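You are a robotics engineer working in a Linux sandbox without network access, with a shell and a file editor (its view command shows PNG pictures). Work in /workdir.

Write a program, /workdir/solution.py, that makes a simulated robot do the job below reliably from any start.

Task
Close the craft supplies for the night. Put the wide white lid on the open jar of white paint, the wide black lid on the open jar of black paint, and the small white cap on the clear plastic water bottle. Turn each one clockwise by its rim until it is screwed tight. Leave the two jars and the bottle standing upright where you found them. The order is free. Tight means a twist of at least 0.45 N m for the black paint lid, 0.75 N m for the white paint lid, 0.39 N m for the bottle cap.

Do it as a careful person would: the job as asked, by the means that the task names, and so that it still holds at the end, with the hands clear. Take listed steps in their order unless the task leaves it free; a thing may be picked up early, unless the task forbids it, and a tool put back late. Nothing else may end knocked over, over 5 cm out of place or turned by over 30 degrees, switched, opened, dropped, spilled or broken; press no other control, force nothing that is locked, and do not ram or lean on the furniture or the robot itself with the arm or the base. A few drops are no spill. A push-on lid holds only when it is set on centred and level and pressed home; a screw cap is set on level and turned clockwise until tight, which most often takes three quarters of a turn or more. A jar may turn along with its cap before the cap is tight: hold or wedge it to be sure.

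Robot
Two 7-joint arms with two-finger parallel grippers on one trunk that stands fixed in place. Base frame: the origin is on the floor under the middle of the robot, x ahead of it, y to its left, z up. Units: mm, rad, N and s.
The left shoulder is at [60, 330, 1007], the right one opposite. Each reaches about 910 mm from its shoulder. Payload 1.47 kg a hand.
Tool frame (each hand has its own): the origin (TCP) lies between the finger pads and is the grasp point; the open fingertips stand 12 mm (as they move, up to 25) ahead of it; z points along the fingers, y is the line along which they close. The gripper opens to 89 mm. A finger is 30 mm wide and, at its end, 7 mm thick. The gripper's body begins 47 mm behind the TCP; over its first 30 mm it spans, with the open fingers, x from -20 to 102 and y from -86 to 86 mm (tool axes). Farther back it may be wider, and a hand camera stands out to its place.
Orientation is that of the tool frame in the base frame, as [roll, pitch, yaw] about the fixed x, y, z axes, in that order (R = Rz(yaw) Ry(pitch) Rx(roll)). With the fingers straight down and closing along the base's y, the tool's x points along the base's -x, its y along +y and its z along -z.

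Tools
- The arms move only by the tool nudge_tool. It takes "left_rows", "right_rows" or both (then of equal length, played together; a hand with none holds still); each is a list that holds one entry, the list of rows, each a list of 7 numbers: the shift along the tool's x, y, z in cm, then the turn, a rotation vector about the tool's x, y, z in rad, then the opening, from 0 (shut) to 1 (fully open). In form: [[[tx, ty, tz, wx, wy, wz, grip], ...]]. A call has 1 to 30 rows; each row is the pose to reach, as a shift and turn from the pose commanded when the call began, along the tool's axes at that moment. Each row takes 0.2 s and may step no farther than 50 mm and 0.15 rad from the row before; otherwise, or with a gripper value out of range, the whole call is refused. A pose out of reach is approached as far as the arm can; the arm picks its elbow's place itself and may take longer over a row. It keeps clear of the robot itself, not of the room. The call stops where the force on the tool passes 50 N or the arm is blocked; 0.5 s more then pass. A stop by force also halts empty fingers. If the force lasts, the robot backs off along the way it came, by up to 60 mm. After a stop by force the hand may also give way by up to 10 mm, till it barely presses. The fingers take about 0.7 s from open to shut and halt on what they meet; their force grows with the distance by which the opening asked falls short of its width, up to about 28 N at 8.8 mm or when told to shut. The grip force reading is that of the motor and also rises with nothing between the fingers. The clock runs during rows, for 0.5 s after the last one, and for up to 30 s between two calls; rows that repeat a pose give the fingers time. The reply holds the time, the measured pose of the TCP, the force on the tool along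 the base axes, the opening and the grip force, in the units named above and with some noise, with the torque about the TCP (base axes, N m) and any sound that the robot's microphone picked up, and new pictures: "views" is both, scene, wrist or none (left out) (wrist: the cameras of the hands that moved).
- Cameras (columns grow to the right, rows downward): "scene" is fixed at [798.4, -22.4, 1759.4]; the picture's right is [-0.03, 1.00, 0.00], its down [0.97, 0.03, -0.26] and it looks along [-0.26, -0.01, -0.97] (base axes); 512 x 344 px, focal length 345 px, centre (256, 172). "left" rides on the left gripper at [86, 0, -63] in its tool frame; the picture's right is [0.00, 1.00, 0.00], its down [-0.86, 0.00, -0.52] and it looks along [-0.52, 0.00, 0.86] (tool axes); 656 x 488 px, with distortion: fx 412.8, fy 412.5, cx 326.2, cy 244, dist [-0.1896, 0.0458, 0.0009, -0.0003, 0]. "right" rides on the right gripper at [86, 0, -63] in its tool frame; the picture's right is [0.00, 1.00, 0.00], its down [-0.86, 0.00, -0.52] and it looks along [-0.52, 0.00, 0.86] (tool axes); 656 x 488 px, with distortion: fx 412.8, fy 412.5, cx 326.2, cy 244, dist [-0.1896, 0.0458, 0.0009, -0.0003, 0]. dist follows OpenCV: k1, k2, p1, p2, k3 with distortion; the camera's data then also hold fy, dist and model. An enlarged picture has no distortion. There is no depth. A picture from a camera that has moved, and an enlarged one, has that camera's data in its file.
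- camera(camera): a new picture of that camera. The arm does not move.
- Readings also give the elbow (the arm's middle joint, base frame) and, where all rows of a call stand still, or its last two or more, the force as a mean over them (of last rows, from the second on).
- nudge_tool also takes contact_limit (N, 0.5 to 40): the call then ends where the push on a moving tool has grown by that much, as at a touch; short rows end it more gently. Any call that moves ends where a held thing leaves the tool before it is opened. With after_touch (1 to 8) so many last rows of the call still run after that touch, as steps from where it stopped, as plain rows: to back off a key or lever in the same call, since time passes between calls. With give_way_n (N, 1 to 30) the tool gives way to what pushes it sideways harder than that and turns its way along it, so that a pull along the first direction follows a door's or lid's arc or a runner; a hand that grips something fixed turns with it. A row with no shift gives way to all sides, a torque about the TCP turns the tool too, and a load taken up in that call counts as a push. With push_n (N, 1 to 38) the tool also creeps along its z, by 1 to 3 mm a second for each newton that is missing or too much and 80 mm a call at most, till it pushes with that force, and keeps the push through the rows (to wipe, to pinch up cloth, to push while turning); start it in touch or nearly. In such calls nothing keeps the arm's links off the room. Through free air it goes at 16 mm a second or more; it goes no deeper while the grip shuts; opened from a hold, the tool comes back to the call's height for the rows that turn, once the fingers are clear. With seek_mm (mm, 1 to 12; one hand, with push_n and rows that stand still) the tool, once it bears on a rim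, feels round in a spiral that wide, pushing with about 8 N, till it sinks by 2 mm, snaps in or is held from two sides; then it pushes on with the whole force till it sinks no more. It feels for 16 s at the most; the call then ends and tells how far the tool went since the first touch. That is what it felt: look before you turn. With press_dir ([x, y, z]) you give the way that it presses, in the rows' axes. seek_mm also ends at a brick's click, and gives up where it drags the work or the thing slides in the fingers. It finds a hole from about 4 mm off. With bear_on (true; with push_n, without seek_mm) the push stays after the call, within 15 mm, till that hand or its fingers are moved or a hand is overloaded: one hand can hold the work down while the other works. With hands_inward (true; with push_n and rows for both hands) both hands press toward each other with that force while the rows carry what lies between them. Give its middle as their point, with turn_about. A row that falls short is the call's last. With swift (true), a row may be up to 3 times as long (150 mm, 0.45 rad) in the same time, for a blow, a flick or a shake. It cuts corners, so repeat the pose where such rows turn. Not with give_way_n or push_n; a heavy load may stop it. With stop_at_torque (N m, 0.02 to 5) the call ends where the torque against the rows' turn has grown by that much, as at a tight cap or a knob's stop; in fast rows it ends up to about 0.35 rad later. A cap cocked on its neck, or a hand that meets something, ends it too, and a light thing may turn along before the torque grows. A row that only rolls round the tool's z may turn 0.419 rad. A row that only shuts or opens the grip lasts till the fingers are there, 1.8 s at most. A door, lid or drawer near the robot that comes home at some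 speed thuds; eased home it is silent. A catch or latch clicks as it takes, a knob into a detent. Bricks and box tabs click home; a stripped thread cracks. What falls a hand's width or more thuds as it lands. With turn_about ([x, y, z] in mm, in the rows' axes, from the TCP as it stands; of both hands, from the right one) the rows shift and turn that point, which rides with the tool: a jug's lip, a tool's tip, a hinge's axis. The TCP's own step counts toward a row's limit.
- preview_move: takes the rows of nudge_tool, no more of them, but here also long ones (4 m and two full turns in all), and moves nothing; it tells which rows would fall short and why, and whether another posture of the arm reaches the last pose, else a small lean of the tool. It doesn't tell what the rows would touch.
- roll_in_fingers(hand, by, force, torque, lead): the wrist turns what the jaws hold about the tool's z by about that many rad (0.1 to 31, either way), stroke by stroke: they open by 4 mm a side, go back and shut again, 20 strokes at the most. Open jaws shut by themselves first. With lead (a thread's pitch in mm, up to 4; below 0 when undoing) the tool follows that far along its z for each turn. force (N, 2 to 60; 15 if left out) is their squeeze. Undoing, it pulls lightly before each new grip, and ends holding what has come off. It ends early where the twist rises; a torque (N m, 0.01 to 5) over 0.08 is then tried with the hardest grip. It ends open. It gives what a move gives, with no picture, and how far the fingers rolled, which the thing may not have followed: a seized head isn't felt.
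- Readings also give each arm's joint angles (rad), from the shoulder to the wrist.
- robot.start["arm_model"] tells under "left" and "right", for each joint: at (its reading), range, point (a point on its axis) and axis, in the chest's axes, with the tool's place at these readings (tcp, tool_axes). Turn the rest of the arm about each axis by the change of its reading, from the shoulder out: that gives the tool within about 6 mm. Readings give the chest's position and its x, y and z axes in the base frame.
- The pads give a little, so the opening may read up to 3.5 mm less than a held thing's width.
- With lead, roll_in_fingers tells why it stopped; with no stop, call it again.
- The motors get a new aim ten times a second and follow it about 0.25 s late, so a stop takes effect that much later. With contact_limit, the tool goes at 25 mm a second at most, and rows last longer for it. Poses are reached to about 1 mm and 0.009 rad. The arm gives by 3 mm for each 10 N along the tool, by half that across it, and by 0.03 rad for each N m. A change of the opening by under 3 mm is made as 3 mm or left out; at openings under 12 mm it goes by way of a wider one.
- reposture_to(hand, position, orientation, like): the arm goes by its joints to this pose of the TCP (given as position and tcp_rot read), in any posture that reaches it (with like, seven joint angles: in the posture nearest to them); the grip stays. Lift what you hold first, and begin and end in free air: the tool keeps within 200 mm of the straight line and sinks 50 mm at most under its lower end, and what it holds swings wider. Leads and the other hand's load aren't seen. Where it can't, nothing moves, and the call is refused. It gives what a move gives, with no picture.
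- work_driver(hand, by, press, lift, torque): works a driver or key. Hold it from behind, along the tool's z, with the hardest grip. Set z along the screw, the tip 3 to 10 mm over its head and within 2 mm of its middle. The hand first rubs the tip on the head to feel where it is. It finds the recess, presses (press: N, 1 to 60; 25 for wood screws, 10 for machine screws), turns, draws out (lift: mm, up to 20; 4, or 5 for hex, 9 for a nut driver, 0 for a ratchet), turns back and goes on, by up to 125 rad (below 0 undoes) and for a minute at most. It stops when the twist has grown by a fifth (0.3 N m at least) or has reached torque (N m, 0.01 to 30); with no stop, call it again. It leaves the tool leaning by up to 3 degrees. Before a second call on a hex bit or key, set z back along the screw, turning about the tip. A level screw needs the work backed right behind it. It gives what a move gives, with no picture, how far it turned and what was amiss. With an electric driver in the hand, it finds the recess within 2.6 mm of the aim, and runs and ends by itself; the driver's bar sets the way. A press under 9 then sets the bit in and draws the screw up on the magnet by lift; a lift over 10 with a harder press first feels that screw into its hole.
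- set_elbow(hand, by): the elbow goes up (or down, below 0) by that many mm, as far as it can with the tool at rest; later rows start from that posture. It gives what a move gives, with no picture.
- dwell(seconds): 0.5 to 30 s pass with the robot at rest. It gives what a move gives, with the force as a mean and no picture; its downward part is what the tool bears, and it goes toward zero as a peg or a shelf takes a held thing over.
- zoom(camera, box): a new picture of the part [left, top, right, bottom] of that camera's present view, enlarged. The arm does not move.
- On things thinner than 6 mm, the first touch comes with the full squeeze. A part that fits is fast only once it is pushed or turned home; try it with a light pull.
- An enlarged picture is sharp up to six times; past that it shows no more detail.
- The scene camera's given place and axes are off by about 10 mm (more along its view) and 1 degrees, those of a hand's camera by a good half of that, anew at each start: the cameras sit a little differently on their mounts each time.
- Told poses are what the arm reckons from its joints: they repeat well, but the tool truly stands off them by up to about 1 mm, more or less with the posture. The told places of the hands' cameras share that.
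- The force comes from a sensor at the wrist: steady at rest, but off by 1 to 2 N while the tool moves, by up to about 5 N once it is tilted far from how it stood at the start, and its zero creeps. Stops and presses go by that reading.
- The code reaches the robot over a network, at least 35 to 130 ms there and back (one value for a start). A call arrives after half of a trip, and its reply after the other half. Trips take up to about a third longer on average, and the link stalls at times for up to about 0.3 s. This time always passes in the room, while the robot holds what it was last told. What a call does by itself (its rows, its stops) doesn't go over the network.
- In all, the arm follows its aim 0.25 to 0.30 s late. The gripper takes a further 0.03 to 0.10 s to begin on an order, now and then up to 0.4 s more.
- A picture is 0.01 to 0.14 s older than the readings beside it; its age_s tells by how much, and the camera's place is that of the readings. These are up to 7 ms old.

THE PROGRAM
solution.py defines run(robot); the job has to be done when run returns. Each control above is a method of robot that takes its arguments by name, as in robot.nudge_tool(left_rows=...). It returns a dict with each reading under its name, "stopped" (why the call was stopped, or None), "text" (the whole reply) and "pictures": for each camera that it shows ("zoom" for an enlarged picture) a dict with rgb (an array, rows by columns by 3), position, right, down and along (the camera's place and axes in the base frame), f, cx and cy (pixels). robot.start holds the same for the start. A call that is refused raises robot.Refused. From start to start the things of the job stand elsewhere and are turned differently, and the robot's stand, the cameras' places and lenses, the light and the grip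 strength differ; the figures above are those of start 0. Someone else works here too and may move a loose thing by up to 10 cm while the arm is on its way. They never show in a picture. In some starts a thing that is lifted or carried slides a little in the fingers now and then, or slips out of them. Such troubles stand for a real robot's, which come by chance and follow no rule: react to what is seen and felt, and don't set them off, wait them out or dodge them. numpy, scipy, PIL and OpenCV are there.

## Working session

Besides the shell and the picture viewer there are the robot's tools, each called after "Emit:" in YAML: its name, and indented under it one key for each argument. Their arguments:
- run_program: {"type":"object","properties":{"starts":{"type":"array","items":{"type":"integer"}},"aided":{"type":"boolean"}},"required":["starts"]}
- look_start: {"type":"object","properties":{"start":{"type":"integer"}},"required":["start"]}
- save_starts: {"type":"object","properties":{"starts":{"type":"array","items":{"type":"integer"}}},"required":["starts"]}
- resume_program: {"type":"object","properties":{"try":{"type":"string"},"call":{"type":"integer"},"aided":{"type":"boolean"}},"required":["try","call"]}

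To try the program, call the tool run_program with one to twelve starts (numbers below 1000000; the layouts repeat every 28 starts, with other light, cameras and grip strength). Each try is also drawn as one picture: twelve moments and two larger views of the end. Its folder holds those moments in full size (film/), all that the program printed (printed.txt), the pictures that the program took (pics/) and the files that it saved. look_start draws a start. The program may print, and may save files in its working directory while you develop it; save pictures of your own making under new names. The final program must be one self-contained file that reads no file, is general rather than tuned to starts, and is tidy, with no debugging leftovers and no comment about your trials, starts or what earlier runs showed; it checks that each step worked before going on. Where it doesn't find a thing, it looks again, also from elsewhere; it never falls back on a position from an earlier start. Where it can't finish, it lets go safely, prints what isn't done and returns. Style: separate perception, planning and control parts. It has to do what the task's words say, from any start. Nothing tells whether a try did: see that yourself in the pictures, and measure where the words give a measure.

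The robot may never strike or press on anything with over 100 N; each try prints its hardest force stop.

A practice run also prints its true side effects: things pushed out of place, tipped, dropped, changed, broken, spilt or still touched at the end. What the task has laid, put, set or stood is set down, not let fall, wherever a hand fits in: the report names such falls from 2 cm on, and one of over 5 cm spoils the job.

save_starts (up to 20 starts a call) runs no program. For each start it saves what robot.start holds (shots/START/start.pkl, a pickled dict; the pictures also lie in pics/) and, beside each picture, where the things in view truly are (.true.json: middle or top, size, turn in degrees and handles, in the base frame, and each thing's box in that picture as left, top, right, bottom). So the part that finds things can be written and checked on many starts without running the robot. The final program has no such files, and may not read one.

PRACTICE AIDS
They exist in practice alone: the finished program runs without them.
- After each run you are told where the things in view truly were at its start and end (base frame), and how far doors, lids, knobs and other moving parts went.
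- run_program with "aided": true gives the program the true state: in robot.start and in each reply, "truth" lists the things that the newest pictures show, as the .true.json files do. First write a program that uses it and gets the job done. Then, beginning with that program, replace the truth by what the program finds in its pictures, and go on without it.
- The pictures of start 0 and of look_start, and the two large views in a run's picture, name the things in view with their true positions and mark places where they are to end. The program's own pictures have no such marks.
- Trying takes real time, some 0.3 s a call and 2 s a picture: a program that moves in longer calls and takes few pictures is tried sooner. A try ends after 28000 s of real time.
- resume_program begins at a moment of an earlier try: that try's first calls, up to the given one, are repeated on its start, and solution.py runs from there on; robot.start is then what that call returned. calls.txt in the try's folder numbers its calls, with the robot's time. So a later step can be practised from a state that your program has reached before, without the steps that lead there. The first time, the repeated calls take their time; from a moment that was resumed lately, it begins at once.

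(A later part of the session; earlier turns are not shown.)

```bash
cd /workdir && cat src/30_plan.py
```

```text
# =============================================================================
# Planning
# =============================================================================

class Arm:
    """An arm's kinematics.  It follows a path as the robot does: by least joint motion."""

    def __init__(self, start, hand):
        model = start["arm_model"][hand]
        chest, turn = np.array(start["chest position"]), np.array(start["chest axes"]).T
        self.zero = np.array(model["at"])
        self.limits = np.array(model["range"])
        self.axes = unit(np.array(model["axis"]) @ turn.T)
        self.points = np.array(model["point"]) @ turn.T + chest
        self.tcp = turn @ model["tcp"] + chest
        self.tool = turn @ np.array(model["tool_axes"]).T
        self.cross = np.cross(np.eye(3), self.axes[:, None, :])
        self.shoulder = self.points[0]
        self.side = np.sign(self.shoulder[1])
        self.home = np.r_[self.shoulder + [270.0, 70.0 * self.side, 70.0], 0.0, rad(70)]
        self.home_joints = self.solve(np.array([0, -0.6, 0, 2.3, 0, 1.1, 0.0]), self.home, 60)[0]
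        self.lookouts = [np.r_[self.shoulder + [ahead, -inward * self.side, 70.0], -self.side * rad(turn), rad(tilt)]
                         for ahead, inward, turn, tilt in ((500, 80, 10, 25), (460, 160, 50, 30), (340, 30, 60, 35))]

    def frames(self, joints):
        """The TCP, the tool's axes, and each joint's axis and a point on it."""
        angle = (joints - self.zero)[:, None, None]
        turns = np.eye(3) + np.sin(angle) * self.cross + (1 - np.cos(angle)) * self.cross @ self.cross
        shifts = self.points - (turns @ self.points[:, :, None])[:, :, 0]
        turn, shift = np.eye(3), np.zeros(3)
        axes, points = np.empty((7, 3)), np.empty((7, 3))
        for i in range(7):
            axes[i], points[i] = turn @ self.axes[i], turn @ self.points[i] + shift
            turn, shift = turn @ turns[i], shift + turn @ shifts[i]
        return turn @ self.tcp + shift, turn @ self.tool, axes, points

    def solve(self, joints, pose, rounds=5):
        """The joints nearest to the given ones that reach the pose, with their frames."""
        goal = axes_of(*pose[3:])
        for _ in range(rounds):
            tcp, tool, axes, points = self.frames(joints)
            turn = goal @ tool.T
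            error = np.r_[(pose[:3] - tcp) / 300, (turn - turn.T)[[2, 0, 1], [1, 2, 0]] / 2]
            if np.abs(error).max() < 3e-3:
                return joints, axes, points
            arms = (tcp - points) / 300
            moves = axes[:, [1, 2, 0]] * arms[:, [2, 0, 1]] - axes[:, [2, 0, 1]] * arms[:, [1, 2, 0]]
            jacobian = np.hstack([moves, axes])
            step = jacobian @ np.linalg.solve(jacobian.T @ jacobian + 3e-4 * np.eye(6), error)
            joints = joints + step * min(1.0, 0.3 / np.abs(step).max())
        return None

    def follow(self, joints, poses):
        """The last joints and the spheres that the links sweep, or None if the arm can't."""
        swept = []
        for pose in poses:
            found = self.solve(joints, pose)
            if found is None or np.abs(found[0] - joints).max() > 0.45:
                return None
            joints = found[0]
            near_end = min((joints - self.limits[:, 0]).min(), (self.limits[:, 1] - joints).min())
            if near_end < 0.12 or joints[3] < 0.62:
                return None
            swept.append(link_spheres(*found[1:]))
        return joints, np.vstack(swept)

    def spheres(self, joints, opening):
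        """The whole arm with its hand."""
        tcp, tool, axes, points = self.frames(joints)
        hand = hand_spheres(opening)
        return np.vstack([link_spheres(axes, points), np.c_[hand[:, :3] @ tool.T + tcp, hand[:, 3]]])

    def radial(self, point):
        """The heading that points from the shoulder to the point."""
        return bearing(np.asarray(point)[:2] - self.shoulder[:2])


def link_spheres(axes, points):
    """Rows of [x, y, z, radius] that cover the links from the elbow to the flange."""
    elbow, wrist, flange = points[3], points[5], points[6]
    fore = wrist - elbow
    centres = [elbow, elbow + 0.25 * fore, elbow + 0.5 * fore, elbow + 0.75 * fore,
               wrist + 35 * axes[5], wrist - 35 * axes[5], (wrist + flange) / 2]
    return np.c_[centres, [70, 65, 75, 80, 52, 52, 58]]


def hand_spheres(opening):
    """Rows of [x, y, z, radius] in the tool frame that cover the gripper and its camera."""
    half, tip, knuckle = opening / 2, fingertip(opening), 48 + 0.34 * opening
    rows = []
    for side in (-1, 1):
        rows += [(x, side * (half + 3.5), tip - 3.5, 3.5) for x in (-11.5, -4, 4, 11.5)]
        rows += [(x, side * (half + 6.5), tip - back, 7) for x in (-8, 8) for back in (17, 30, 43)]
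        rows += [(0, side * knuckle, -58, 11), (0, side * (half + 12 + knuckle) / 2, -42, 11)]
        rows += [(x, side * y, -59, 13) for x in (-14, 14) for y in (13, 39)]
        rows += [(0, side * 23, z, radius) for z, radius in ((-78, 32), (-105, 34), (-130, 36))]
        rows += [(-50, side * 8, z, 9) for z in (-92, -111)]
    rows += [(0, 0, -165, 42), (0, 0, -190, 42), (94, 0, -83, 20), (72, 0, -102, 9), (52, 0, -114, 9)]
    return np.array(rows, float)


def placed(spheres, poses):
    """Spheres of the tool frame at each of the poses, as one list."""
    poses = np.atleast_2d(poses)
    centres = spheres[:, :3] @ axes_of(poses[:, 3], poses[:, 4]).transpose(0, 2, 1) + poses[:, None, :3]
    return np.c_[centres.reshape(-1, 3), np.tile(spheres[:, 3], len(poses))]


@dataclass(frozen=True)
class Grip:
    """How a hand takes an upright thing: its axis, at a height, lies at a point of the tool."""
    shape: Shape
    height: float
    tilt: float
    point: tuple
    opening: float
    standoff: float

    def pose(self, foot, heading):
        return pose_at(foot + self.height * UP, np.array(self.point), heading, self.tilt)

    def foot(self, pose):
        """Where the held thing's foot is, with the hand at a pose."""
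        return pose[:3] + axes_of(*pose[3:]) @ self.point - self.height * UP

    def load(self):
        """Spheres in the tool frame that cover the held thing."""
        rows, bottom = [], 0.0
        for radius, top in self.shape.outline:
            rows += [((radius - 6) * np.cos(a), (radius - 6) * np.sin(a), z - self.height, 6.5)
                     for z in np.linspace(bottom + 6.5, top - 6.5, int((top - bottom) / 30) + 2)
                     for a in np.linspace(0, 2 * np.pi, 10, endpoint=False)]
            bottom = top
        rows = np.array(rows)
        return np.c_[rows[:, :3] @ axes_of(0.0, self.tilt) + self.point, rows[:, 3]]

    def loaded_hand(self):
        return np.vstack([hand_spheres(2 * self.shape.radius), self.load()])


def lid_grip(shape, lean):
    """The pads' ends on the rim; the hand leans to its camera's side."""
    across = np.sign(lean) * min(7.0, abs(lean) * 25)
    dip = (15 - abs(across)) * np.sin(abs(lean))
    ahead = fingertip(2 * shape.radius) - (shape.height / 2 - 1.0 - dip) / np.cos(lean)
    return Grip(shape, shape.height / 2, np.pi / 2 + lean, (across, 0.0, ahead), 2 * shape.radius + 20, 65.0)


def body_grip(shape, height, tilt, ahead=10.0):
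    return Grip(shape, height, rad(tilt), (0.0, 0.0, ahead), FULL_OPENING, 90.0)


HOLDS = {JAR: [body_grip(JAR, 30, 23, 12)],
         BOTTLE: [body_grip(BOTTLE, 95, 10), body_grip(BOTTLE, 75, 20)]}
CARRIES = {JAR: [body_grip(JAR, 36, tilt) for tilt in (90, 70, 50)] + [body_grip(JAR, 32, 30)],
           BOTTLE: [body_grip(BOTTLE, 95, 10), body_grip(BOTTLE, 100, 30), body_grip(BOTTLE, 95, 20)]}
LEANS = {LID: [rad(20), rad(28)], CAP: [rad(20), rad(10)]}
HOVER = 28.0
LID_LIFT = 40.0
CARRY_LIFTS = (12.0, 40.0)


@dataclass
class Room:
    """What a moving hand has to keep clear of."""
    table: float
    feet: dict
    clutter: "Clutter"
    robot: np.ndarray = field(default_factory=lambda: np.zeros((0, 4)))

    def without(self, *names):
        return replace(self, feet={n: f for n, f in self.feet.items() if n not in names})

    def moved(self, name, foot):
        return replace(self, feet={**self.feet, name: foot})

    def beside(self, spheres):
        return replace(self, robot=spheres)

    def is_clear(self, spheres, margin, floor=-0.5):
        centres, radii = spheres[:, :3], spheres[:, 3]
        heights = centres[:, 2] - self.table
        if (heights - radii).min() < floor:
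            return False
        for name, foot in self.feet.items():
            distances = np.hypot(*(centres[:, :2] - foot[:2]).T)
            for radius, top in SHAPES[name].outline:
                top += foot[2] - self.table + 3
                gaps = np.hypot(np.maximum(distances - radius, 0), np.maximum(heights - top, 0))
                if (gaps - radii).min() < margin:
                    return False
        if (self.clutter.gaps(centres[:, :2], heights) - radii).min() < margin:
            return False
        if len(self.robot):
            low, high = self.robot[:, :3].min(0) - 170, self.robot[:, :3].max(0) + 170
            near = spheres[((centres > low) & (centres < high)).all(1)]
            gaps = cdist(near[:, :3], self.robot[:, :3]) - near[:, 3:] - self.robot[:, 3]
            fingers = (near[:, 3:] < 8) & (self.robot[:, 3] < 8)
            if (gaps < np.where(fingers, 0.0, max(margin, 12.0))).any():
                return False
        return True


@dataclass
class Route:
    """Waypoints that an arm can follow, and the joints with which it arrives."""
    waypoints: list
    joints: np.ndarray


def check_route(arm, joints, waypoints, body, room, margin, floor=-0.5):
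    """The route, if the arm can follow it with the given spheres at its tool, else None."""
    poses = densify(waypoints, 20.0)
    if not room.is_clear(placed(body, poses), margin, floor):
        return None
    followed = arm.follow(joints, densify(waypoints))
    if followed is None or not room.is_clear(followed[1], 12.0, 5.0):
        return None
    return Route(list(waypoints), followed[0])


def find_route(arm, joints, start, goal, body, room, level=False):
    """A way between two poses: straight, over a higher level or round by the side."""
    def at_height(pose, z):
        return np.r_[pose[:2], max(z, pose[2]), pose[3:]]

    def detours():
        yield []
        top, middle = max(start[2], goal[2]), (start + goal) / 2
        if not level:
            for rise in (0, 50, 110, 180):
                yield [at_height(start, top + rise), at_height(goal, top + rise)]
                yield [at_height(goal, goal[2] + rise + 40)]
            for back, rise in product((70, 140), (30, 110)):
                yield [shifted(backed(goal, back), rise * UP)]
                yield [shifted(backed(start, back), rise * UP)]
        for distance, angle in product((70, 140, 210), np.arange(8) * np.pi / 4):
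            aside = distance * np.array([np.cos(angle), np.sin(angle), 0])
            yield [shifted(middle, aside)]
            yield [shifted(start, aside), shifted(goal, aside)]
            yield [shifted(start, aside)]
            yield [shifted(goal, aside)]

    ends = placed(body, [start, goal])
    margins = [m for m in (22.0, 12.0, 5.0) if room.is_clear(ends, m)]
    for margin in margins[:2]:
        for vias in detours():
            route = check_route(arm, joints, [start, *vias, goal], body, room, margin)
            if route:
                return route
    return None


def within_reach(arm, pose):
    """A quick test on the wrist's distance from the shoulder."""
    along = axes_of(*pose[3:])[:, 2]
    behind = pose[:3] - 247 * along - arm.shoulder
    lengthwise = behind @ along
    sideways = np.linalg.norm(behind - lengthwise * along)
    return 170 < np.hypot(lengthwise, sideways - 76) < 643


def headings_about(middle, spread, step=15):
    """Headings round the given one, the nearest first."""
    return [middle + rad(d) for d in sorted(range(-spread, spread + 1, step), key=abs)]


@dataclass
class Grasp:
    """How a hand takes a thing.  The way leads from its home to the standoff; the joints are those at the grasp."""
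    hand: str
    name: str
    grip: Grip
    heading: float
    way: list
    joints: np.ndarray


@dataclass
class Closing:
    """How a container is held and its lid turned, from the stroke's first heading to its last.

    The way leads the turning hand over the container: from the pick of the lid,
    or from its home if the lid is on already.
    """
    hold: Grasp
    grip: Grip
    stroke: tuple
    pick: "Grasp | None"
    way: list


@dataclass
class Carry:
    """How a container is taken along a way to a spot, where it is set down with a heading."""
    pick: Grasp
    way: list
    spot: np.ndarray
    heading: float


class Planner:
    def __init__(self, start):
        self.arms = {hand: Arm(start, hand) for hand in HANDS}

    def with_other_home(self, room, hand):
        arm = self.arms[other(hand)]
        return room.beside(arm.spheres(arm.home_joints, FULL_OPENING))

    def nearer_first(self, point):
        return sorted(HANDS, key=lambda hand: np.linalg.norm(point[:2] - self.arms[hand].shoulder[:2]))

    def plan_grasp(self, hand, grip, name, heading, room):
        arm, goal = self.arms[hand], grip.pose(room.feet[name], heading)
        standoff, body = backed(goal, grip.standoff), hand_spheres(grip.opening)
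        if not (within_reach(arm, goal) and within_reach(arm, standoff)
                and room.without(name).is_clear(placed(body, densify([standoff, goal], 15.0)), 6.0)):
            return None
        route = find_route(arm, arm.home_joints, arm.home, standoff, body, room)
        last = route and check_route(arm, route.joints, [standoff, goal], body, room.without(name), 6.0)
        return last and Grasp(hand, name, grip, heading, route.waypoints[1:], last.joints)

    def plan_closing(self, job, room):
        """A way to close the container where it stands, or None."""
        foot, shape = room.feet[job.container], SHAPES[job.container]
        for turner in self.nearer_first(room.feet.get(job.lid, foot)):
            holder = other(turner)
            arm = self.arms[holder]
            grips = [lid_grip(SHAPES[job.lid], lean) for lean in LEANS[SHAPES[job.lid]]]
            grips = [grip for grip in grips if self.may_turn(turner, job, grip, room)]
            for body, heading in product(HOLDS[shape] if grips else (), headings_about(-arm.side * rad(70), 60)):
                hold = self.plan_grasp(holder, body, job.container, heading, self.with_other_home(room, holder))
                for grip in grips if hold else ():
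                    closing = self.plan_turning(job, hold, grip, room.beside(arm.spheres(hold.joints, 2 * shape.radius)))
                    if closing:
                        return closing
        return None

    def may_turn(self, hand, job, grip, room):
        """A quick test whether the hand gets over the container and at the lid."""
        arm = self.arms[hand]
        above = room.feet[job.container] + (SHAPES[job.container].height + HOVER) * UP
        if not any(within_reach(arm, grip.pose(above, arm.side * rad(angle))) for angle in (40, 70, 100)):
            return False
        return job.lid not in room.feet or any(self.picks(hand, job.lid, grip, 0.0, room))

    def picks(self, hand, name, grip, wanted, room):
        """The ways to pick up a lid, those nearest to a heading first."""
        headings = headings_about(self.arms[hand].radial(room.feet[name]), 150)
        for heading in sorted(headings, key=lambda heading: abs(heading - wanted)):
            pick = self.plan_grasp(hand, grip, name, heading, room)
            if pick:
                yield pick

    def plan_turning(self, job, hold, grip, room):
        hand = other(hold.hand)
        arm, rim = self.arms[hand], room.feet[job.container] + SHAPES[job.container].height * UP
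        seat = rim - (SHAPES[job.lid].height - 2.5) * UP
        body, free = hand_spheres(grip.opening), room.without(job.container, job.lid)
        for sweep, middle in product((rad(80), rad(55), rad(35)), headings_about(hold.heading, 30)):
            stroke = middle + sweep / 2, middle - sweep / 2
            turning = [grip.pose(seat, heading) for heading in np.linspace(*stroke, 9)]
            hover = grip.pose(rim + HOVER * UP, stroke[0])
            poses = [hover, *turning, *(backed(pose, grip.standoff) for pose in turning)]
            if not (all(within_reach(arm, pose) for pose in poses) and free.is_clear(placed(body, poses), 10.0)):
                continue
            entry = find_route(arm, arm.home_joints, arm.home, hover, body, room.without(job.lid))
            if not (entry and check_route(arm, entry.joints, [hover, *turning], body, free, 10.0)):
                continue
            if job.lid not in room.feet:
                return Closing(hold, grip, stroke, None, entry.waypoints[1:])
            for pick in self.picks(hand, job.lid, grip, stroke[0], room):
                route = plan_lid_carry(arm, pick.joints, grip.pose(room.feet[job.lid], pick.heading), hover,
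                                       grip, room.without(job.lid))
                if route and check_route(arm, route.joints, [hover, *turning], body, free, 10.0):
                    return Closing(hold, grip, stroke, pick, route.waypoints[1:])
        return None

    def plan_carry(self, name, spot, turns, room):
        """A way to take a container to a spot, turned by one of the given angles, or None."""
        foot = room.feet[name]
        for lift, grip, hand in product(CARRY_LIFTS, CARRIES[SHAPES[name]], self.nearer_first((foot + spot) / 2)):
            arm, clear = self.arms[hand], self.with_other_home(room, hand)
            for heading in headings_about(arm.radial(foot), 90):
                pick = self.plan_grasp(hand, grip, name, heading, clear)
                for end in (heading + turn for turn in turns if pick):
                    route = (self.plan_grasp(hand, grip, name, end, clear.moved(name, spot))
                             and plan_level_carry(arm, pick.joints, grip.pose(foot, heading), grip.pose(spot, end),
                                                  lift, grip, clear.without(name)))
                    if route:
                        return Carry(pick, route.waypoints, spot, end)
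        return None

    def free_spots(self, name, room):
        """Bare places between the arms, those with most room and shortest way first."""
        spots = []
        for x, y in product(np.arange(380.0, 621, 40), np.arange(-160.0, 161, 40)):
            spot = np.array([x, y, room.table])
            gap = min([np.linalg.norm((foot - spot)[:2]) - SHAPES[n].radius
                       for n, foot in room.feet.items() if n != name]
                      + [room.clutter.bare_radius(spot)])
            way = np.linalg.norm(spot - room.feet[name])
            if gap > 55 and way > 30:
                spots.append((0.3 * way + 0.2 * abs(y) - min(gap, 130), tuple(spot)))
        return [np.array(spot) for _, spot in sorted(spots)]

    def plan_work_spot(self, job, room):
        """A way to take the container to a spot where it can be closed, or None."""
        for spot in self.free_spots(job.container, room):
            if self.plan_closing(job, room.moved(job.container, spot)):
                carry = self.plan_carry(job.container, spot, rad([0, 25, -25, 50, -50]), room)
                if carry:
                    return carry
        return None


def plan_lid_carry(arm, joints, start, goal, grip, room):
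    """From the table straight up, then on to the goal with the lid in the fingers."""
    raised = shifted(start, LID_LIFT * UP)
    lift = check_route(arm, joints, [start, raised], grip.loaded_hand(), room, 4.0)
    route = lift and find_route(arm, lift.joints, raised, goal, grip.loaded_hand(), room)
    return route and Route([start, *route.waypoints], route.joints)


def plan_level_carry(arm, joints, start, goal, height, grip, room):
    """The lifted part of a way low over the table, round whatever stands there."""
    body, raised, above = grip.loaded_hand(), shifted(start, height * UP), shifted(goal, height * UP)
    lift = check_route(arm, joints, [start, raised], body, room, 4.0)
    route = lift and find_route(arm, lift.joints, raised, above, body, room, level=True)
    return route and check_route(arm, route.joints, [above, goal], body, room, 4.0) and route


class RimSearch:
    """Where to try a lid next: the odds of each offset at which it might drop over the rim."""
    STEP = 0.25

    def __init__(self):
        line = np.arange(-7.0, 7.1, self.STEP)
        self.offsets = np.stack(np.broadcast_arrays(line[:, None], line, 0.0), -1)
        self.odds = (1 + (self.offsets ** 2).sum(-1) / 5.0) ** -2.5

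    def best(self):
        return self.offsets.reshape(-1, 3)[blurred(self.odds, 0.6 / self.STEP).argmax()]

    def missed(self, offset):
        distances = np.linalg.norm((self.offsets - offset)[..., :2], axis=-1)
        self.odds *= 1 - 0.95 * np.exp(-(distances / 1.0) ** 4)
```

```bash
cd /workdir && cat src/40_ctrl.py src/50_skills.py
```

```text
# =============================================================================
# Control: moving the hands
# =============================================================================

class Hands:
    """Moves the hands along poses and keeps the newest readings."""

    def __init__(self, robot):
        self.robot = robot
        self.readings = dict(robot.start)
        self.opening = {hand: FULL_OPENING for hand in HANDS}
        self.heading = {hand: 0.0 for hand in HANDS}

    def note(self, reply):
        self.readings.update(reply)
        return reply

    def frame(self, hand):
        return (np.array(self.readings[f"{hand}_position"], float),
                Rotation.from_euler("xyz", self.readings[f"{hand}_tcp_rot"]).as_matrix())

    def pose(self, hand):
        position, tool = self.frame(hand)
        heading = np.arctan2(tool[0, 1], -tool[1, 1])
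        heading = self.heading[hand] + wrap(heading - self.heading[hand])
        return np.r_[position, heading, np.arctan2(-tool[2, 2], tool[2, 0])]

    def joints(self, hand):
        return np.array(self.readings[f"{hand}_joint angles"], float)

    def width(self, hand):
        return float(self.readings[f"{hand}_width"])

    def twist(self, hand, axis):
        """The torque on the hand about an upright line; it is positive while the hand turns something clockwise."""
        lever = (self.frame(hand)[0] - axis) / 1000
        return float(self.readings[f"{hand}_wrist_torque"][2] + np.cross(lever, self.readings[f"{hand}_ft_force"])[2])

    def play(self, hand, poses, **options):
        """One call of rows; tells whether it was stopped."""
        position, tool = self.frame(hand)
        poses = np.atleast_2d(poses)
        turns = Rotation.from_matrix(tool.T @ axes_of(poses[:, 3], poses[:, 4])).as_rotvec()
        rows = np.c_[(poses[:, :3] - position) @ tool / 10, turns,
                     np.full(len(poses), self.opening[hand] / FULL_OPENING)]
        reply = self.note(self.robot.nudge_tool(**{f"{hand}_rows": [rows.tolist()]}, **options))
        self.heading[hand] = poses[-1, 3]
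        return bool(reply["stopped"])

    def move(self, hand, waypoints, step=30.0, turn=0.12):
        """Through the waypoints, with a short halt at each so that no corner is cut."""
        corners = [self.pose(hand), *waypoints]
        poses = np.vstack([np.vstack([densify(leg, step, turn), leg[1]])
                           for leg in zip(corners[:-1], corners[1:])])
        for part in np.array_split(poses, int(np.ceil(len(poses) / 24))):
            if self.play(hand, part):
                raise Trouble(f"the {hand} hand was stopped: {self.readings['stopped']}")
            if np.linalg.norm((self.pose(hand) - part[-1])[:3]) > 8:
                raise Trouble(f"the {hand} hand fell short of its aim")

    def feel(self, hand, goal, limit, step=4.0):
        """Slowly toward the goal; tells whether the hand met something."""
        poses = densify([self.pose(hand), goal], step)
        return any(self.play(hand, part, contact_limit=limit)
                   for part in np.array_split(poses, int(np.ceil(len(poses) / 30))))

    def rest(self, hand, rows=3, **options):
        rows = [[0.0] * 6 + [self.opening[hand] / FULL_OPENING]] * rows
        return self.note(self.robot.nudge_tool(**{f"{hand}_rows": [rows]}, **options))

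    def set_opening(self, hand, opening):
        self.opening[hand] = opening
        self.rest(hand)

    def reposture(self, hand, pose, joints):
        orientation = Rotation.from_matrix(axes_of(*pose[3:])).as_euler("xyz")
        self.note(self.robot.reposture_to(hand=hand, position=pose[:3].tolist(),
                                          orientation=orientation.tolist(), like=joints.tolist()))
        self.heading[hand] = pose[3]


# =============================================================================
# Control: the single steps
# =============================================================================

SINK = {LID: 6.0, CAP: 9.3}
THREAD_LEAD = 3.5


@dataclass
class Load:
    """What a hand has lifted, and the pose at which it took it."""
    name: str
    grip: Grip
    taken_at: np.ndarray


class Skills:
    """The single steps of the job.  Each raises Trouble if it does not work out."""

    def __init__(self, robot):
        self.hands, self.eyes, self.planner = Hands(robot), Eyes(robot), Planner(robot.start)
        self.closed = set()
        self.loads = {}
        self.around = {}

    # Looking

    def look_round(self, hand):
        """Views of the table from the hand's lookouts; the hand stays at the last."""
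        views = []
        for pose in self.planner.arms[hand].lookouts:
            self.hands.move(hand, [pose])
            views.append(self.eyes.hand_view(hand))
        return views

    def calibrate(self):
        views, finger_shots = {}, {}
        for hand in HANDS:
            views[hand] = self.look_round(hand)
            wide = brightest_of(views[hand]), self.hands.frame(hand), self.hands.width(hand)
            self.hands.set_opening(hand, 36.0)
            finger_shots[hand] = [wide, (self.eyes.hand_view(hand), self.hands.frame(hand), self.hands.width(hand))]
            self.park(hand)
        self.eyes.calibrate(views, finger_shots)

    def survey(self):
        """The room as it is now, with the hands at home.  What the scene camera misses, the hands look for."""
        wanted = [name for name in SHAPES if name not in map(LID_OF.get, self.closed)]
        scene = self.eyes.scene_view()
        feet = self.eyes.things_in(scene, wanted, self.closed)
        for hand in HANDS:
            if len(feet) < len(wanted):
                for view in self.look_round(hand):
                    feet = {**self.eyes.things_in(self.eyes.overhead(view), wanted, self.closed), **feet}
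                self.park(hand)
        return Room(self.eyes.table, feet, Clutter(scene, self.eyes.overviews, self.eyes.table, feet))

    # Taking and leaving

    def grasp(self, plan, room):
        """Take a thing, looking for it twice on the way; gives its foot."""
        hand, name, grip = plan.hand, plan.name, plan.grip
        self.hands.opening[hand] = grip.opening
        self.hands.move(hand, plan.way)
        foot = self.eyes.locate(hand, name, self.closed, room.feet[name])
        self.around[hand] = grip, foot
        self.hands.move(hand, [backed(grip.pose(foot, plan.heading), grip.standoff - 35.0)], 12.0)
        foot = self.eyes.locate(hand, name, self.closed, foot)
        if self.hands.feel(hand, grip.pose(foot, plan.heading), 3.0, 5.0):
            raise Trouble(f"the {hand} hand met something on its way to the {name}")
        self.hands.set_opening(hand, 0.0)
        self.check_hold(hand, name)
        return foot

    def holds(self, hand, name):
        return abs(self.hands.width(hand) + 1.0 - 2 * SHAPES[name].radius) < 4.5

    def check_hold(self, hand, name):
        if not self.holds(hand, name):
            raise Trouble(f"the {hand} hand does not hold the {name}")

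    def lift_along(self, plan, way, step):
        """Lift what was just grasped straight up to the way's start, and follow the way."""
        hand, start = plan.hand, self.hands.pose(plan.hand)
        self.loads[hand] = Load(plan.name, plan.grip, start)
        del self.around[hand]
        self.hands.move(hand, [np.r_[start[:2], way[0][2], start[3:]], *way[1:]], step, step / 200)
        self.check_hold(hand, plan.name)

    def set_down(self, hand):
        """Lower the load until the table bears it, and let go."""
        pose = self.hands.pose(hand)
        self.hands.feel(hand, np.r_[pose[:2], self.loads[hand].taken_at[2] - 6.0, pose[3:]], 3.0, 2.0)
        self.release(hand)

    def release(self, hand):
        grip = self.loads.pop(hand).grip
        self.around[hand] = grip, grip.foot(self.hands.pose(hand))
        self.hands.set_opening(hand, grip.opening)

    def put_back(self, hand, room):
        """Return the load to where it was taken, if it is still in the fingers."""
        load = self.loads[hand]
        if not self.holds(hand, load.name):
            return self.release(hand)
        low = load.name in LID_OF
        pose = shifted(self.hands.pose(hand), (0.0 if low else HOVER) * UP)
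        above = np.r_[load.taken_at[:2], pose[2] if low else load.taken_at[2] + LID_LIFT, load.taken_at[3:]]
        route = find_route(self.planner.arms[hand], self.hands.joints(hand), pose, above,
                           load.grip.loaded_hand(), room.without(load.name), level=low)
        over = [pose] if low else [pose, np.r_[above[:2], max(above[2], pose[2]), above[3:]]]
        self.hands.move(hand, route.waypoints if route else over, 12.0, 0.06)
        self.set_down(hand)

    def withdraw(self, hand, room):
        """Put down what the hand carries, let go, and bring the hand home."""
        arms, second = self.planner.arms, other(hand)
        room = room.beside(arms[second].spheres(self.hands.joints(second), self.hands.width(second)))
        if hand in self.loads:
            self.put_back(hand, room)
        if hand in self.around:
            grip, foot = self.around.pop(hand)
            self.hands.set_opening(hand, grip.opening)
            self.hands.move(hand, [backed(grip.pose(foot, self.hands.pose(hand)[3]), grip.standoff)], 10.0)
        pose, home = self.hands.pose(hand), arms[hand].home
        if np.linalg.norm((pose - home)[:3]) > 10.0:
            route = find_route(arms[hand], self.hands.joints(hand), pose, home,
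                               hand_spheres(self.hands.width(hand)), room)
            self.hands.move(hand, route.waypoints[1:] if route else [np.r_[pose[:2], home[2], pose[3:]]])
            self.park(hand)

    def park(self, hand):
        arm = self.planner.arms[hand]
        self.hands.reposture(hand, arm.home, arm.home_joints)
        self.hands.set_opening(hand, FULL_OPENING)

    # Closing

    def close(self, job, plan, room):
        """Hold a container, put its lid on unless it is on already, and screw it tight."""
        turner = other(plan.hold.hand)
        foot = self.grasp(plan.hold, room)
        if plan.pick:
            self.grasp(plan.pick, room)
            self.lift_along(plan.pick, plan.way, 20.0)
            lid = self.set_on(job, plan, foot)
        else:
            self.hands.opening[turner] = plan.grip.opening
            self.hands.move(turner, plan.way)
            seated = foot + (SHAPES[job.container].height - SINK[plan.grip.shape] - 1.0) * UP
            lid = self.eyes.locate(turner, job.lid, (), seated)
            self.around[turner] = plan.grip, lid
            if self.hands.feel(turner, plan.grip.pose(lid, plan.stroke[0]), 3.0):
                raise Trouble(f"the {turner} hand met something on its way to the {job.lid}")
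        self.screw_tight(job, plan, lid)

    def set_on(self, job, plan, foot):
        """Tap the lid on the rim, here and there, until it drops over it; gives the lid's foot."""
        hand, sink = plan.pick.hand, SINK[plan.grip.shape]
        view = self.eyes.hand_view(hand)
        fit_held(view, self.hands.frame(hand), plan.grip)
        grip = plan.grip
        foot = np.r_[foot[:2], grip.foot(self.loads[hand].taken_at)[2]]
        G['seen'], G['score'] = fit_place(view, LOOKS[job.container], foot, 4.0)
        rim = foot + SHAPES[job.container].height * UP
        search, highest = RimSearch(), rim[2]
        for _ in range(60):
            aim = grip.pose(np.r_[(rim + search.best())[:2], highest], plan.stroke[0])
            self.hands.move(hand, [shifted(aim, 4.0 * UP)], 12.0)
            if not self.hands.feel(hand, shifted(aim, -(sink + 8.0) * UP), 3.0, 2.0):
                break
            reached = grip.foot(self.hands.pose(hand))
            if highest - reached[2] > 0.6 * sink:
                self.release(hand)
                self.closed.add(job.container)
                return reached
            highest = max(highest, reached[2])
            search.missed(reached - rim)
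            self.hands.move(hand, [shifted(self.hands.pose(hand), 4.0 * UP)])
        raise Trouble(f"the {job.lid} does not go on")

    def screw_tight(self, job, plan, lid):
        """Turn the lid, whose foot is given, stroke by stroke until it is tight."""
        hand, grip, (first, last) = other(plan.hold.hand), plan.grip, plan.stroke
        turned, snug = 0.0, False
        while turned < 3 * np.pi:
            foot = lid - THREAD_LEAD * min(turned / (2 * np.pi), 0.8) * UP
            self.around[hand] = grip, foot
            self.hands.set_opening(hand, 2 * grip.shape.radius + 12.0)
            back = densify([self.hands.pose(hand), grip.pose(foot, first)], turn=0.13)[:, 3]
            self.hands.play(hand, [grip.pose(foot, heading) for heading in [*back, first]])
            zero = self.hands.twist(hand, foot)
            self.hands.set_opening(hand, 0.0)
            self.check_hold(hand, job.lid)
            if snug and self.tighten(hand, foot, zero, job.twist, last):
                return
            snug = not snug and self.stroke(hand, foot, first - last)
            turned += first - self.hands.pose(hand)[3]
        raise Trouble(f"the {job.lid} does not get tight")

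    def stroke(self, hand, axis, sweep):
        """Turn clockwise with a light push, following the thread; tells whether the twist rose."""
        start, angles = self.hands.pose(hand), np.linspace(0, sweep, int(sweep / 0.07) + 2)[1:]
        return self.hands.play(hand, [shifted(swung(start, axis, -angle), -(0.5 + THREAD_LEAD * angle / (2 * np.pi)) * UP)
                                      for angle in angles], stop_at_torque=0.15)

    def tighten(self, hand, axis, zero, needed, last):
        """Turn on in small steps, reading the twist after each; tells whether it got tight."""
        twists = [0.0]
        while self.hands.pose(hand)[3] > last:
            self.hands.play(hand, [swung(self.hands.pose(hand), axis, -0.025)] * 3)
            twists.append(self.hands.twist(hand, axis) - zero)
            if min(twists[-2:]) > 1.15 * needed + 0.03 or sum(twist > 1.05 * needed for twist in twists) >= 8:
                return True
        return False
```

```bash
cd /workdir && cat src/60_job.py dev/hook.py; cat tmp/sum.py
```

```text
# =============================================================================
# The job
# =============================================================================

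class Work:
    """Looks, does the next step that can be done, clears the hands, and looks again."""
    PATIENCE = 6

    def __init__(self, robot):
        self.robot, self.skills = robot, Skills(robot)
        self.planner = self.skills.planner
        self.room = None
        self.tight = set()
        self.away = {}
        self.failures = Counter()

    def do(self):
        for hand in HANDS:
            self.skills.park(hand)
        self.skills.calibrate()
        for _ in range(30):
            self.room = self.skills.survey()
            choice = self.choose()
            if choice is None:
                return
            name, first_out, step = choice
            try:
                step()
            except (Trouble, self.robot.Refused) as trouble:
                print(f"Trying again, because {trouble}.")
                self.failures[name] += 1
            for hand in (first_out, other(first_out)):
                self.skills.withdraw(hand, self.room)

    def choose(self):
        """The container, the hand that has to leave it first, and the step; or None."""
        for self.room.clutter.tallest in reversed(Clutter.LEVELS):
            choice = next(self.possible_steps(), None)
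            if choice:
                return choice
        return None

    def possible_steps(self):
        """The best first: finish what is begun, work in place before carrying, and the jars before the bottle."""
        room, closed = self.room, self.skills.closed
        jobs = [job for job in JOBS if job.container not in self.tight and job.container in room.feet
                and (job.lid in room.feet or job.container in closed) and self.failures[job.container] < self.PATIENCE]
        yield from self.returns(name for name in self.away if name not in [job.container for job in jobs])
        for group in ([job for job in jobs if job.container in self.away],
                      *([job for job in jobs if job.container not in self.away and SHAPES[job.container] == shape]
                        for shape in (JAR, BOTTLE))):
            for job in group:
                plan = self.planner.plan_closing(job, room)
                if plan:
                    yield job.container, other(plan.hold.hand), partial(self.close, job, plan)
            for job in group:
                plan = self.planner.plan_work_spot(job, room)
                if plan:
                    yield job.container, plan.pick.hand, partial(self.carry, plan)

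    def returns(self, names):
        for name in names:
            place, turned = self.away[name]
            if name in self.room.feet and self.failures[name] < 2 * self.PATIENCE:
                plan = self.planner.plan_carry(name, place, rad([0, 10, -10]) - turned, self.room)
                if plan:
                    yield name, plan.pick.hand, partial(self.bring_back, plan)

    def close(self, job, plan):
        try:
            self.skills.close(job, plan, self.room)
        finally:
            if job.container in self.skills.closed:
                self.room = self.room.without(job.lid)
        self.tight.add(job.container)

    def carry(self, plan):
        """Take a container to a spot, and keep its first place and its turn in mind."""
        pick, hands = plan.pick, self.skills.hands
        foot = self.skills.grasp(pick, self.room)
        place, turned = self.away.get(pick.name, (np.r_[foot[:2], self.room.table], 0.0))
        try:
            self.skills.lift_along(pick, plan.way, 10.0)
            self.skills.set_down(pick.hand)
        finally:
            pose = hands.pose(pick.hand)
            if not self.skills.holds(pick.hand, pick.name):
                turned += pose[3] - pick.heading
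                self.room = self.room.moved(pick.name, np.r_[pick.grip.foot(pose)[:2], self.room.table])
            self.away[pick.name] = place, turned

    def bring_back(self, plan):
        self.carry(plan)
        del self.away[plan.pick.name]

    def left_undone(self):
        return ([f"the {job.lid} is not screwed tight" for job in JOBS if job.container not in self.tight]
                + [f"the {name} is not back in its place" for name in self.away])


def run(robot):
    work = Work(robot)
    try:
        work.do()
    except (Trouble, robot.Refused) as trouble:
        print(f"Giving up, because {trouble}.")
    undone = work.left_undone()
    print("Not done: " + "; ".join(undone) + "." if undone else "All three lids are screwed tight.")


# ---- development hooks -------------------------------------------------------
import pickle, time, traceback
np.set_printoptions(precision=1, suppress=True, linewidth=220)
NAMES={'white paint jar':'white jar','black paint jar':'black jar','water bottle':'bottle','white paint lid':'white lid','black paint lid':'black lid','bottle cap':'cap'}
import builtins
def print(*a,**k):
    k.pop('file',None)
    with open('log.txt','a') as f: builtins.print(*a,file=f,**k)
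    if a and isinstance(a[0],str) and a[0].split(' ')[0] in ('Trying','Giving','Not','All','CRASH'): builtins.print(*a)
G={'n':0,'truth':{},'calls':0}
def T(): return 'c%d t%.0f'%(G['calls'],G['H'].readings['time_s'])
def true(name):
    t=G['truth'].get(name); return t and 'TRUE %s yaw %s tilt %s z %s'%(t['centre'][:2],t['yaw'],t['tilt'],t['foot_top_z'])
def tfoot(name):
    t=G['truth'].get(name); return np.array([*t['centre'][:2],t['foot_top_z'][0]]) if t else np.full(3,np.nan)
class Spy:
    def __init__(s,r): s.r=r; s.start=r.start; s.Refused=r.Refused
    def __getattr__(s,k):
        f=getattr(s.r,k)
        def g(**a):
            rep=f(**a); G['calls']+=1
            if rep.get('pictures'): G['pic']=list(rep['pictures'].values())[0]
            if rep.get('truth'):
                tr=rep['truth']['things'] if isinstance(rep['truth'],dict) else rep['truth']
                if rep.get('pictures'): G['truth']={NAMES[t['name']]:t for t in tr if t['name'] in NAMES} if k=='camera' else {**G['truth'],**{NAMES[t['name']]:t for t in tr if t['name'] in NAMES}}
            snd=[v for kk,v in rep.items() if 'sound' in kk and v]
            if snd: print('   SOUND',snd,T())
            if rep.get('stopped') and 'contact_limit' not in a and 'stop_at_torque' not in a: print('   STOP',rep['stopped'],T())
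            return rep
        return g
def wrapm(cls,name,after=None,before=None):
    f=getattr(cls,name)
    def g(self,*a,**k):
        t=time.time()
        if before: before(self,*a)
        r=f(self,*a,**k); G['dt']=time.time()-t
        if after: after(self,r,*a)
        return r
    setattr(cls,name,g)
def keep(tag,**k):
    G['n']+=1; p={kk:v for kk,v in G['pic'].items()}; pickle.dump(dict(pic=p,errors=G['E'].errors,table=G['E'].table,truth=G['truth'],**k),open('%02d_%s.pkl'%(G['n'],tag),'wb'))
def init_hook(self,r,robot): G['H'],G['E'],G['S']=self.hands,self.eyes,self
wrapm(Skills,'__init__',init_hook)
wrapm(Eyes,'calibrate',lambda s,r,*a:print('calibrated table %.1f'%s.table,s.errors['left'][:3],s.errors['right'][:3],T()))
def survey_hook(s,r):
    print('survey',{n:(np.round(f[:2]).tolist(),round(float(np.linalg.norm((f-tfoot(n))[:2])),1)) for n,f in r.feet.items()},T())
    G['n']+=1; pickle.dump(dict(table=r.table,feet=r.feet,clutter=r.clutter.__dict__,closed=set(s.closed),scene=G['scene'],errors=s.eyes.errors),open('%02d_survey.pkl'%G['n'],'wb'))
wrapm(Skills,'survey',survey_hook)
_op=overhead_picture
def overhead_picture(views,table):
    p=_op(views,table)
    if len(views)>1: G['scene']={**p,'rgb':p['rgb'].round().astype(np.uint8)}
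    return p
def choose_hook(s,r):
    if r:
        p=r[2].args[-1]; d=np.degrees
        if isinstance(p,Closing): print('== close',r[0],'hold',p.hold.hand,'%.0f t%.0f'%(d(p.hold.heading),d(p.hold.grip.tilt)),'lean %.0f'%(d(p.grip.tilt)-90),'stroke',d(p.stroke),'pick',p.pick and '%.0f'%d(p.pick.heading),end='')
        else: print('==',r[2].func.__name__,r[0],p.pick.hand,'t%.0f'%d(p.pick.grip.tilt),d([p.pick.heading,p.heading]),'to',p.spot[:2],'lift %.0f'%(p.way[0][2]-p.pick.grip.pose(p.spot,0)[2]),len(p.way),end='')
        print(' tallest',s.room.clutter.tallest,'plan %.1fs'%G['dt'])
wrapm(Work,'choose',choose_hook)
_fn=fit_near
def fit_near(view,looks,guess,reach):
    f=_fn(view,looks,guess,reach); G['score']=np.nan if f is None else fit_scores(view,looks,lattice(f,np.eye(3),1.,.25)).max(); G['seen']=f; G['guess']=guess
    if f is None: keep('notfound',guess=guess,reach=reach)
    return f
wrapm(Eyes,'locate',lambda s,r,h,n,c,g:print('  locate',n,'moved',r-g,'err',r-tfoot(n),'score %.2f'%G['score']))
wrapm(Skills,'grasp',lambda s,r,p,room:print('  grasped',p.name,'w',s.hands.width(p.hand),'gf',s.hands.readings[p.hand+'_grip_force'],'F',s.hands.readings[p.hand+'_ft_force'],T()))
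_fh=fit_held
def fit_held(view,frame,grip):
    g=_fh(view,frame,grip); S=G['S']; h,l=list(S.loads.items())[0]
    keep('hover',frame=frame,hand=h,name=l.name,grip=(grip.height,grip.tilt,grip.point),taken_at=l.taken_at)
    G['held']=g; G['nominal']=grip; G['taken']=l.taken_at; G['pecks']=[]
    print('  held',l.name,g and (np.array(g.point)-grip.point,'pitch %.1f'%np.degrees(g.tilt-grip.tilt)),'expect',grip.foot(S.hands.pose(h)),true(l.name),T())
    return g
wrapm(RimSearch,'missed',lambda s,r,o:G['pecks'].append(o))
def set_on_hook(s,r,job,plan,foot):
    hh=SHAPES[job.container].height*UP; pose=s.hands.pose(plan.pick.hand); seen=G['seen']; a=plan.stroke[0]; B=np.array([[np.cos(a),np.sin(a)],[-np.sin(a),np.cos(a)]])
    print('  SETON',job.lid,'pecks',len(G['pecks'])+1,'vs seen',B@(r-seen)[:2],'score %.2f'%G['score'],'vs holder',B@(r-foot)[:2],'z by pick %.1f'%(pose[2]-G['taken'][2]-hh[2]),'miss z %.1f'%np.median(np.array(G['pecks'])[:,2]) if G['pecks'] else '',T())
wrapm(Skills,'set_on',set_on_hook)
wrapm(Hands,'twist',lambda s,r,h,a:G.setdefault('tw',[]).append(r))
wrapm(Skills,'stroke',lambda s,r,h,a,sw:G.setdefault('strokes',[]).append((round(s.hands.readings[h+'_wrist_torque'][2]-G['tw'][-1],2),s.hands.readings[h+'_ft_force'][2],int(r))))
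def tighten_hook(s,r,h,axis,zero,needed,last):
    print('  strokes',G.pop('strokes',None)); print('  TIGHTEN',r,'needed',needed,'zero %.2f'%zero,' '.join('%.2f'%(t-zero) for t in G['tw']),'F',s.hands.readings[h+'_ft_force'],T())
wrapm(Skills,'tighten',tighten_hook,lambda s,*a:G.update(tw=[]))
wrapm(Skills,'set_down',lambda s,r,h:print('  set down',s.around[h][1],T()))
_run=run
def run(robot):
    t=time.time()
    try: _run(Spy(robot))
    except Exception: print('CRASH',traceback.format_exc())
    print('END',T(),'real %.0f'%(time.time()-t))

_la=Skills.lift_along
def lift_along(self,plan,way,step):
    v=self.eyes.hand_view(plan.hand); g=plan.grip
    keep('taken',frame=self.hands.frame(plan.hand),hand=plan.hand,name=plan.name,grip=(g.height,g.tilt,g.point),pose=self.hands.pose(plan.hand))
    _la(self,plan,way,step)
    if plan.name in LID_OF:
        v=self.eyes.hand_view(plan.hand); keep('carried',frame=self.hands.frame(plan.hand),hand=plan.hand,name=plan.name,grip=(g.height,g.tilt,g.point),pose=self.hands.pose(plan.hand))
        print('  carried',g.foot(self.hands.pose(plan.hand)),true(plan.name))
Skills.lift_along=lift_along
import sys,glob,re,numpy as np
fs=[f for a in sys.argv[1:] for f in sorted(glob.glob(f'/workdir/runs/{a}*/log.txt'),key=lambda f:int(re.search(r'start(\d+)',f)[1]))]
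for f in fs:
    L=open(f).read().splitlines(); out=[]
    for l in L:
        w=l.split()
        if not w: continue
        if w[0]=='==': out.append('| '+w[1][:5]+' '+w[2]+(' T'+l.split('tallest ')[1][:2] if 'tallest 50' not in l else '')+(' L40' if 'lift 4' in l or 'lift 39' in l else ''))
        elif w[0]=='SETON': out.append('p'+re.search(r'pecks (\d+)',l)[1])
        elif w[0]=='TIGHTEN':
            tw=[float(x) for x in l.split('zero ')[1].split(' F')[0].split()[1:]] or [0]; out.append('%s%.2f/%d'%('' if w[1]=='True' else '!',max(tw),len(tw)))
        elif w[0] in('Trying','Giving','STOP','SOUND','CRASH','Not'): out.append('<<'+l.strip()[:90]+'>>')
    gf=[float(x) for x in re.findall(r'gf ([\d.]+)',' '.join(L))]
    print(f.split('/')[-2],'gf%.0f'%np.median(gf or [0]),' '.join(out))
```

```bash
cd /workdir && ls runs; python3 tmp/sum.py 015 016 017 018; cat dev/x1.py
```

```text
003_start0
004_start0
005_start3
006_start0
007_start3
008_start3
009_start3
010_start3
011_start3
012_start0
012_start1
012_start2
012_start4
013_start0
013_start1
013_start10
013_start11
013_start2
013_start3
013_start4
013_start5
013_start6
013_start7
013_start8
013_start9
014_start3
015_start0
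015_start1
015_start2
015_start4
016_start10
016_start11
016_start12
016_start13
016_start14
016_start15
016_start16
016_start5
016_start6
016_start7
016_start8
016_start9
017_start13
017_start37
017_start41
017_start9
016_start5 gf27 | close black p4 0.60/9 | close white p1 1.11/14 | carry bottle | close bottle p9 0.51/9 | bring bottle
016_start6 gf26 | close black p3 0.60/9 <<Giving up, because it found no way there; nothing moved.>> <<Not done: the white lid is not screwed tight; the cap is not screwed tight.>>
016_start7 gf28 | close black p2 0.61/10 | close white p3 0.94/14 | carry bottle | close bottle p8 0.50/8 | bring bottle
016_start8 gf28 | close black p2 0.58/9 | close white p1 0.98/12 | carry bottle | close bottle p1 0.53/11 | bring bottle
016_start9 gf28 | close black p6 0.62/9 | close white p2 0.97/12 | carry bottle | close bottle p3 0.55/10 | bring bottle
016_start10 gf28 | close black p9 0.65/9 | close white p4 0.97/18 | carry bottle | close bottle p6 0.56/12 | bring bottle
016_start11 gf28 | carry black | close black p29 0.60/9 | bring black | carry white | close white p1 1.00/12 | bring white | close bottle p10 0.49/7
016_start12 gf28 | close white p1 0.95/12 | carry black | close black p2 0.61/11 | bring black | carry bottle | close bottle p3 0.53/12 | bring bottle
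016_start13 gf28 | close black p1 0.57/9 | carry white | close white p1 1.02/10 | bring white | carry bottle L40 | close bottle p2 0.50/9 | bring bottle L40
016_start14 gf28 | close white p5 1.02/12 | carry black | close black p21 0.65/10 | bring black | close bottle p9 0.50/12
016_start15 gf28 | close black p7 0.56/8 | close white p1 0.98/13 | close bottle p1 0.50/12
016_start16 gf28 | close black p1 0.62/15 | carry white | close white p9 0.98/14 | bring white | carry bottle | close bottle p5 0.51/11 | bring bottle
017_start9 gf28 
017_start13 gf28 
017_start37 gf28 <<STOP stopped in row 3 (right hand): the held thing left the tool; the commanded pose is no>> <<Trying the right hand was stopped: stopped in row 3 (right hand): the held thing left the >>
017_start41 gf28 

def _run(robot):
    W=Work(robot); S=W.skills; H=S.hands; P=S.planner
    for h in HANDS: S.park(h)
    S.calibrate()
    for name in ['white lid','cap','black lid','bottle','black jar']:
        room=S.survey()
        if name not in room.feet: print('missing',name); continue
        h=P.nearer_first(room.feet[name])[0]; sh=SHAPES[name]
        g=lid_grip(sh,rad(20)) if sh in LEANS else CARRIES[sh][0 if sh==BOTTLE else 1]
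        pick=next(P.picks(h,name,g,P.arms[h].radial(room.feet[name]),P.with_other_home(room,h)),None)
        if not pick: print('no pick',name); continue
        try:
            S.grasp(pick,room); p0=H.pose(h); up=shifted(p0,(100 if sh in LEANS else 14)*UP); S.loads[h]=Load(name,g,p0); del S.around[h]
            H.move(h,[up],20)
            for k in range(16):
                H.move(h,[shifted(up,np.array([-15*((k+1)%2),0,0]))],8); S.eyes.hand_view(h); t=G['truth'].get(name)
                print('   ',name,T(),t and (tfoot(name)-g.foot(H.pose(h)),t['tilt']),'w',H.width(h),H.readings[h+'_grip_force'],H.readings[h+'_ft_force'],H.readings[h+'_wrist_torque'])
                S.check_hold(h,name)
        except Trouble as e: print('Trying',e,T()); S.eyes.hand_view(h); keep('lost')
        S.withdraw(h,room); S.eyes.scene_view(); print('after',true(name))
```

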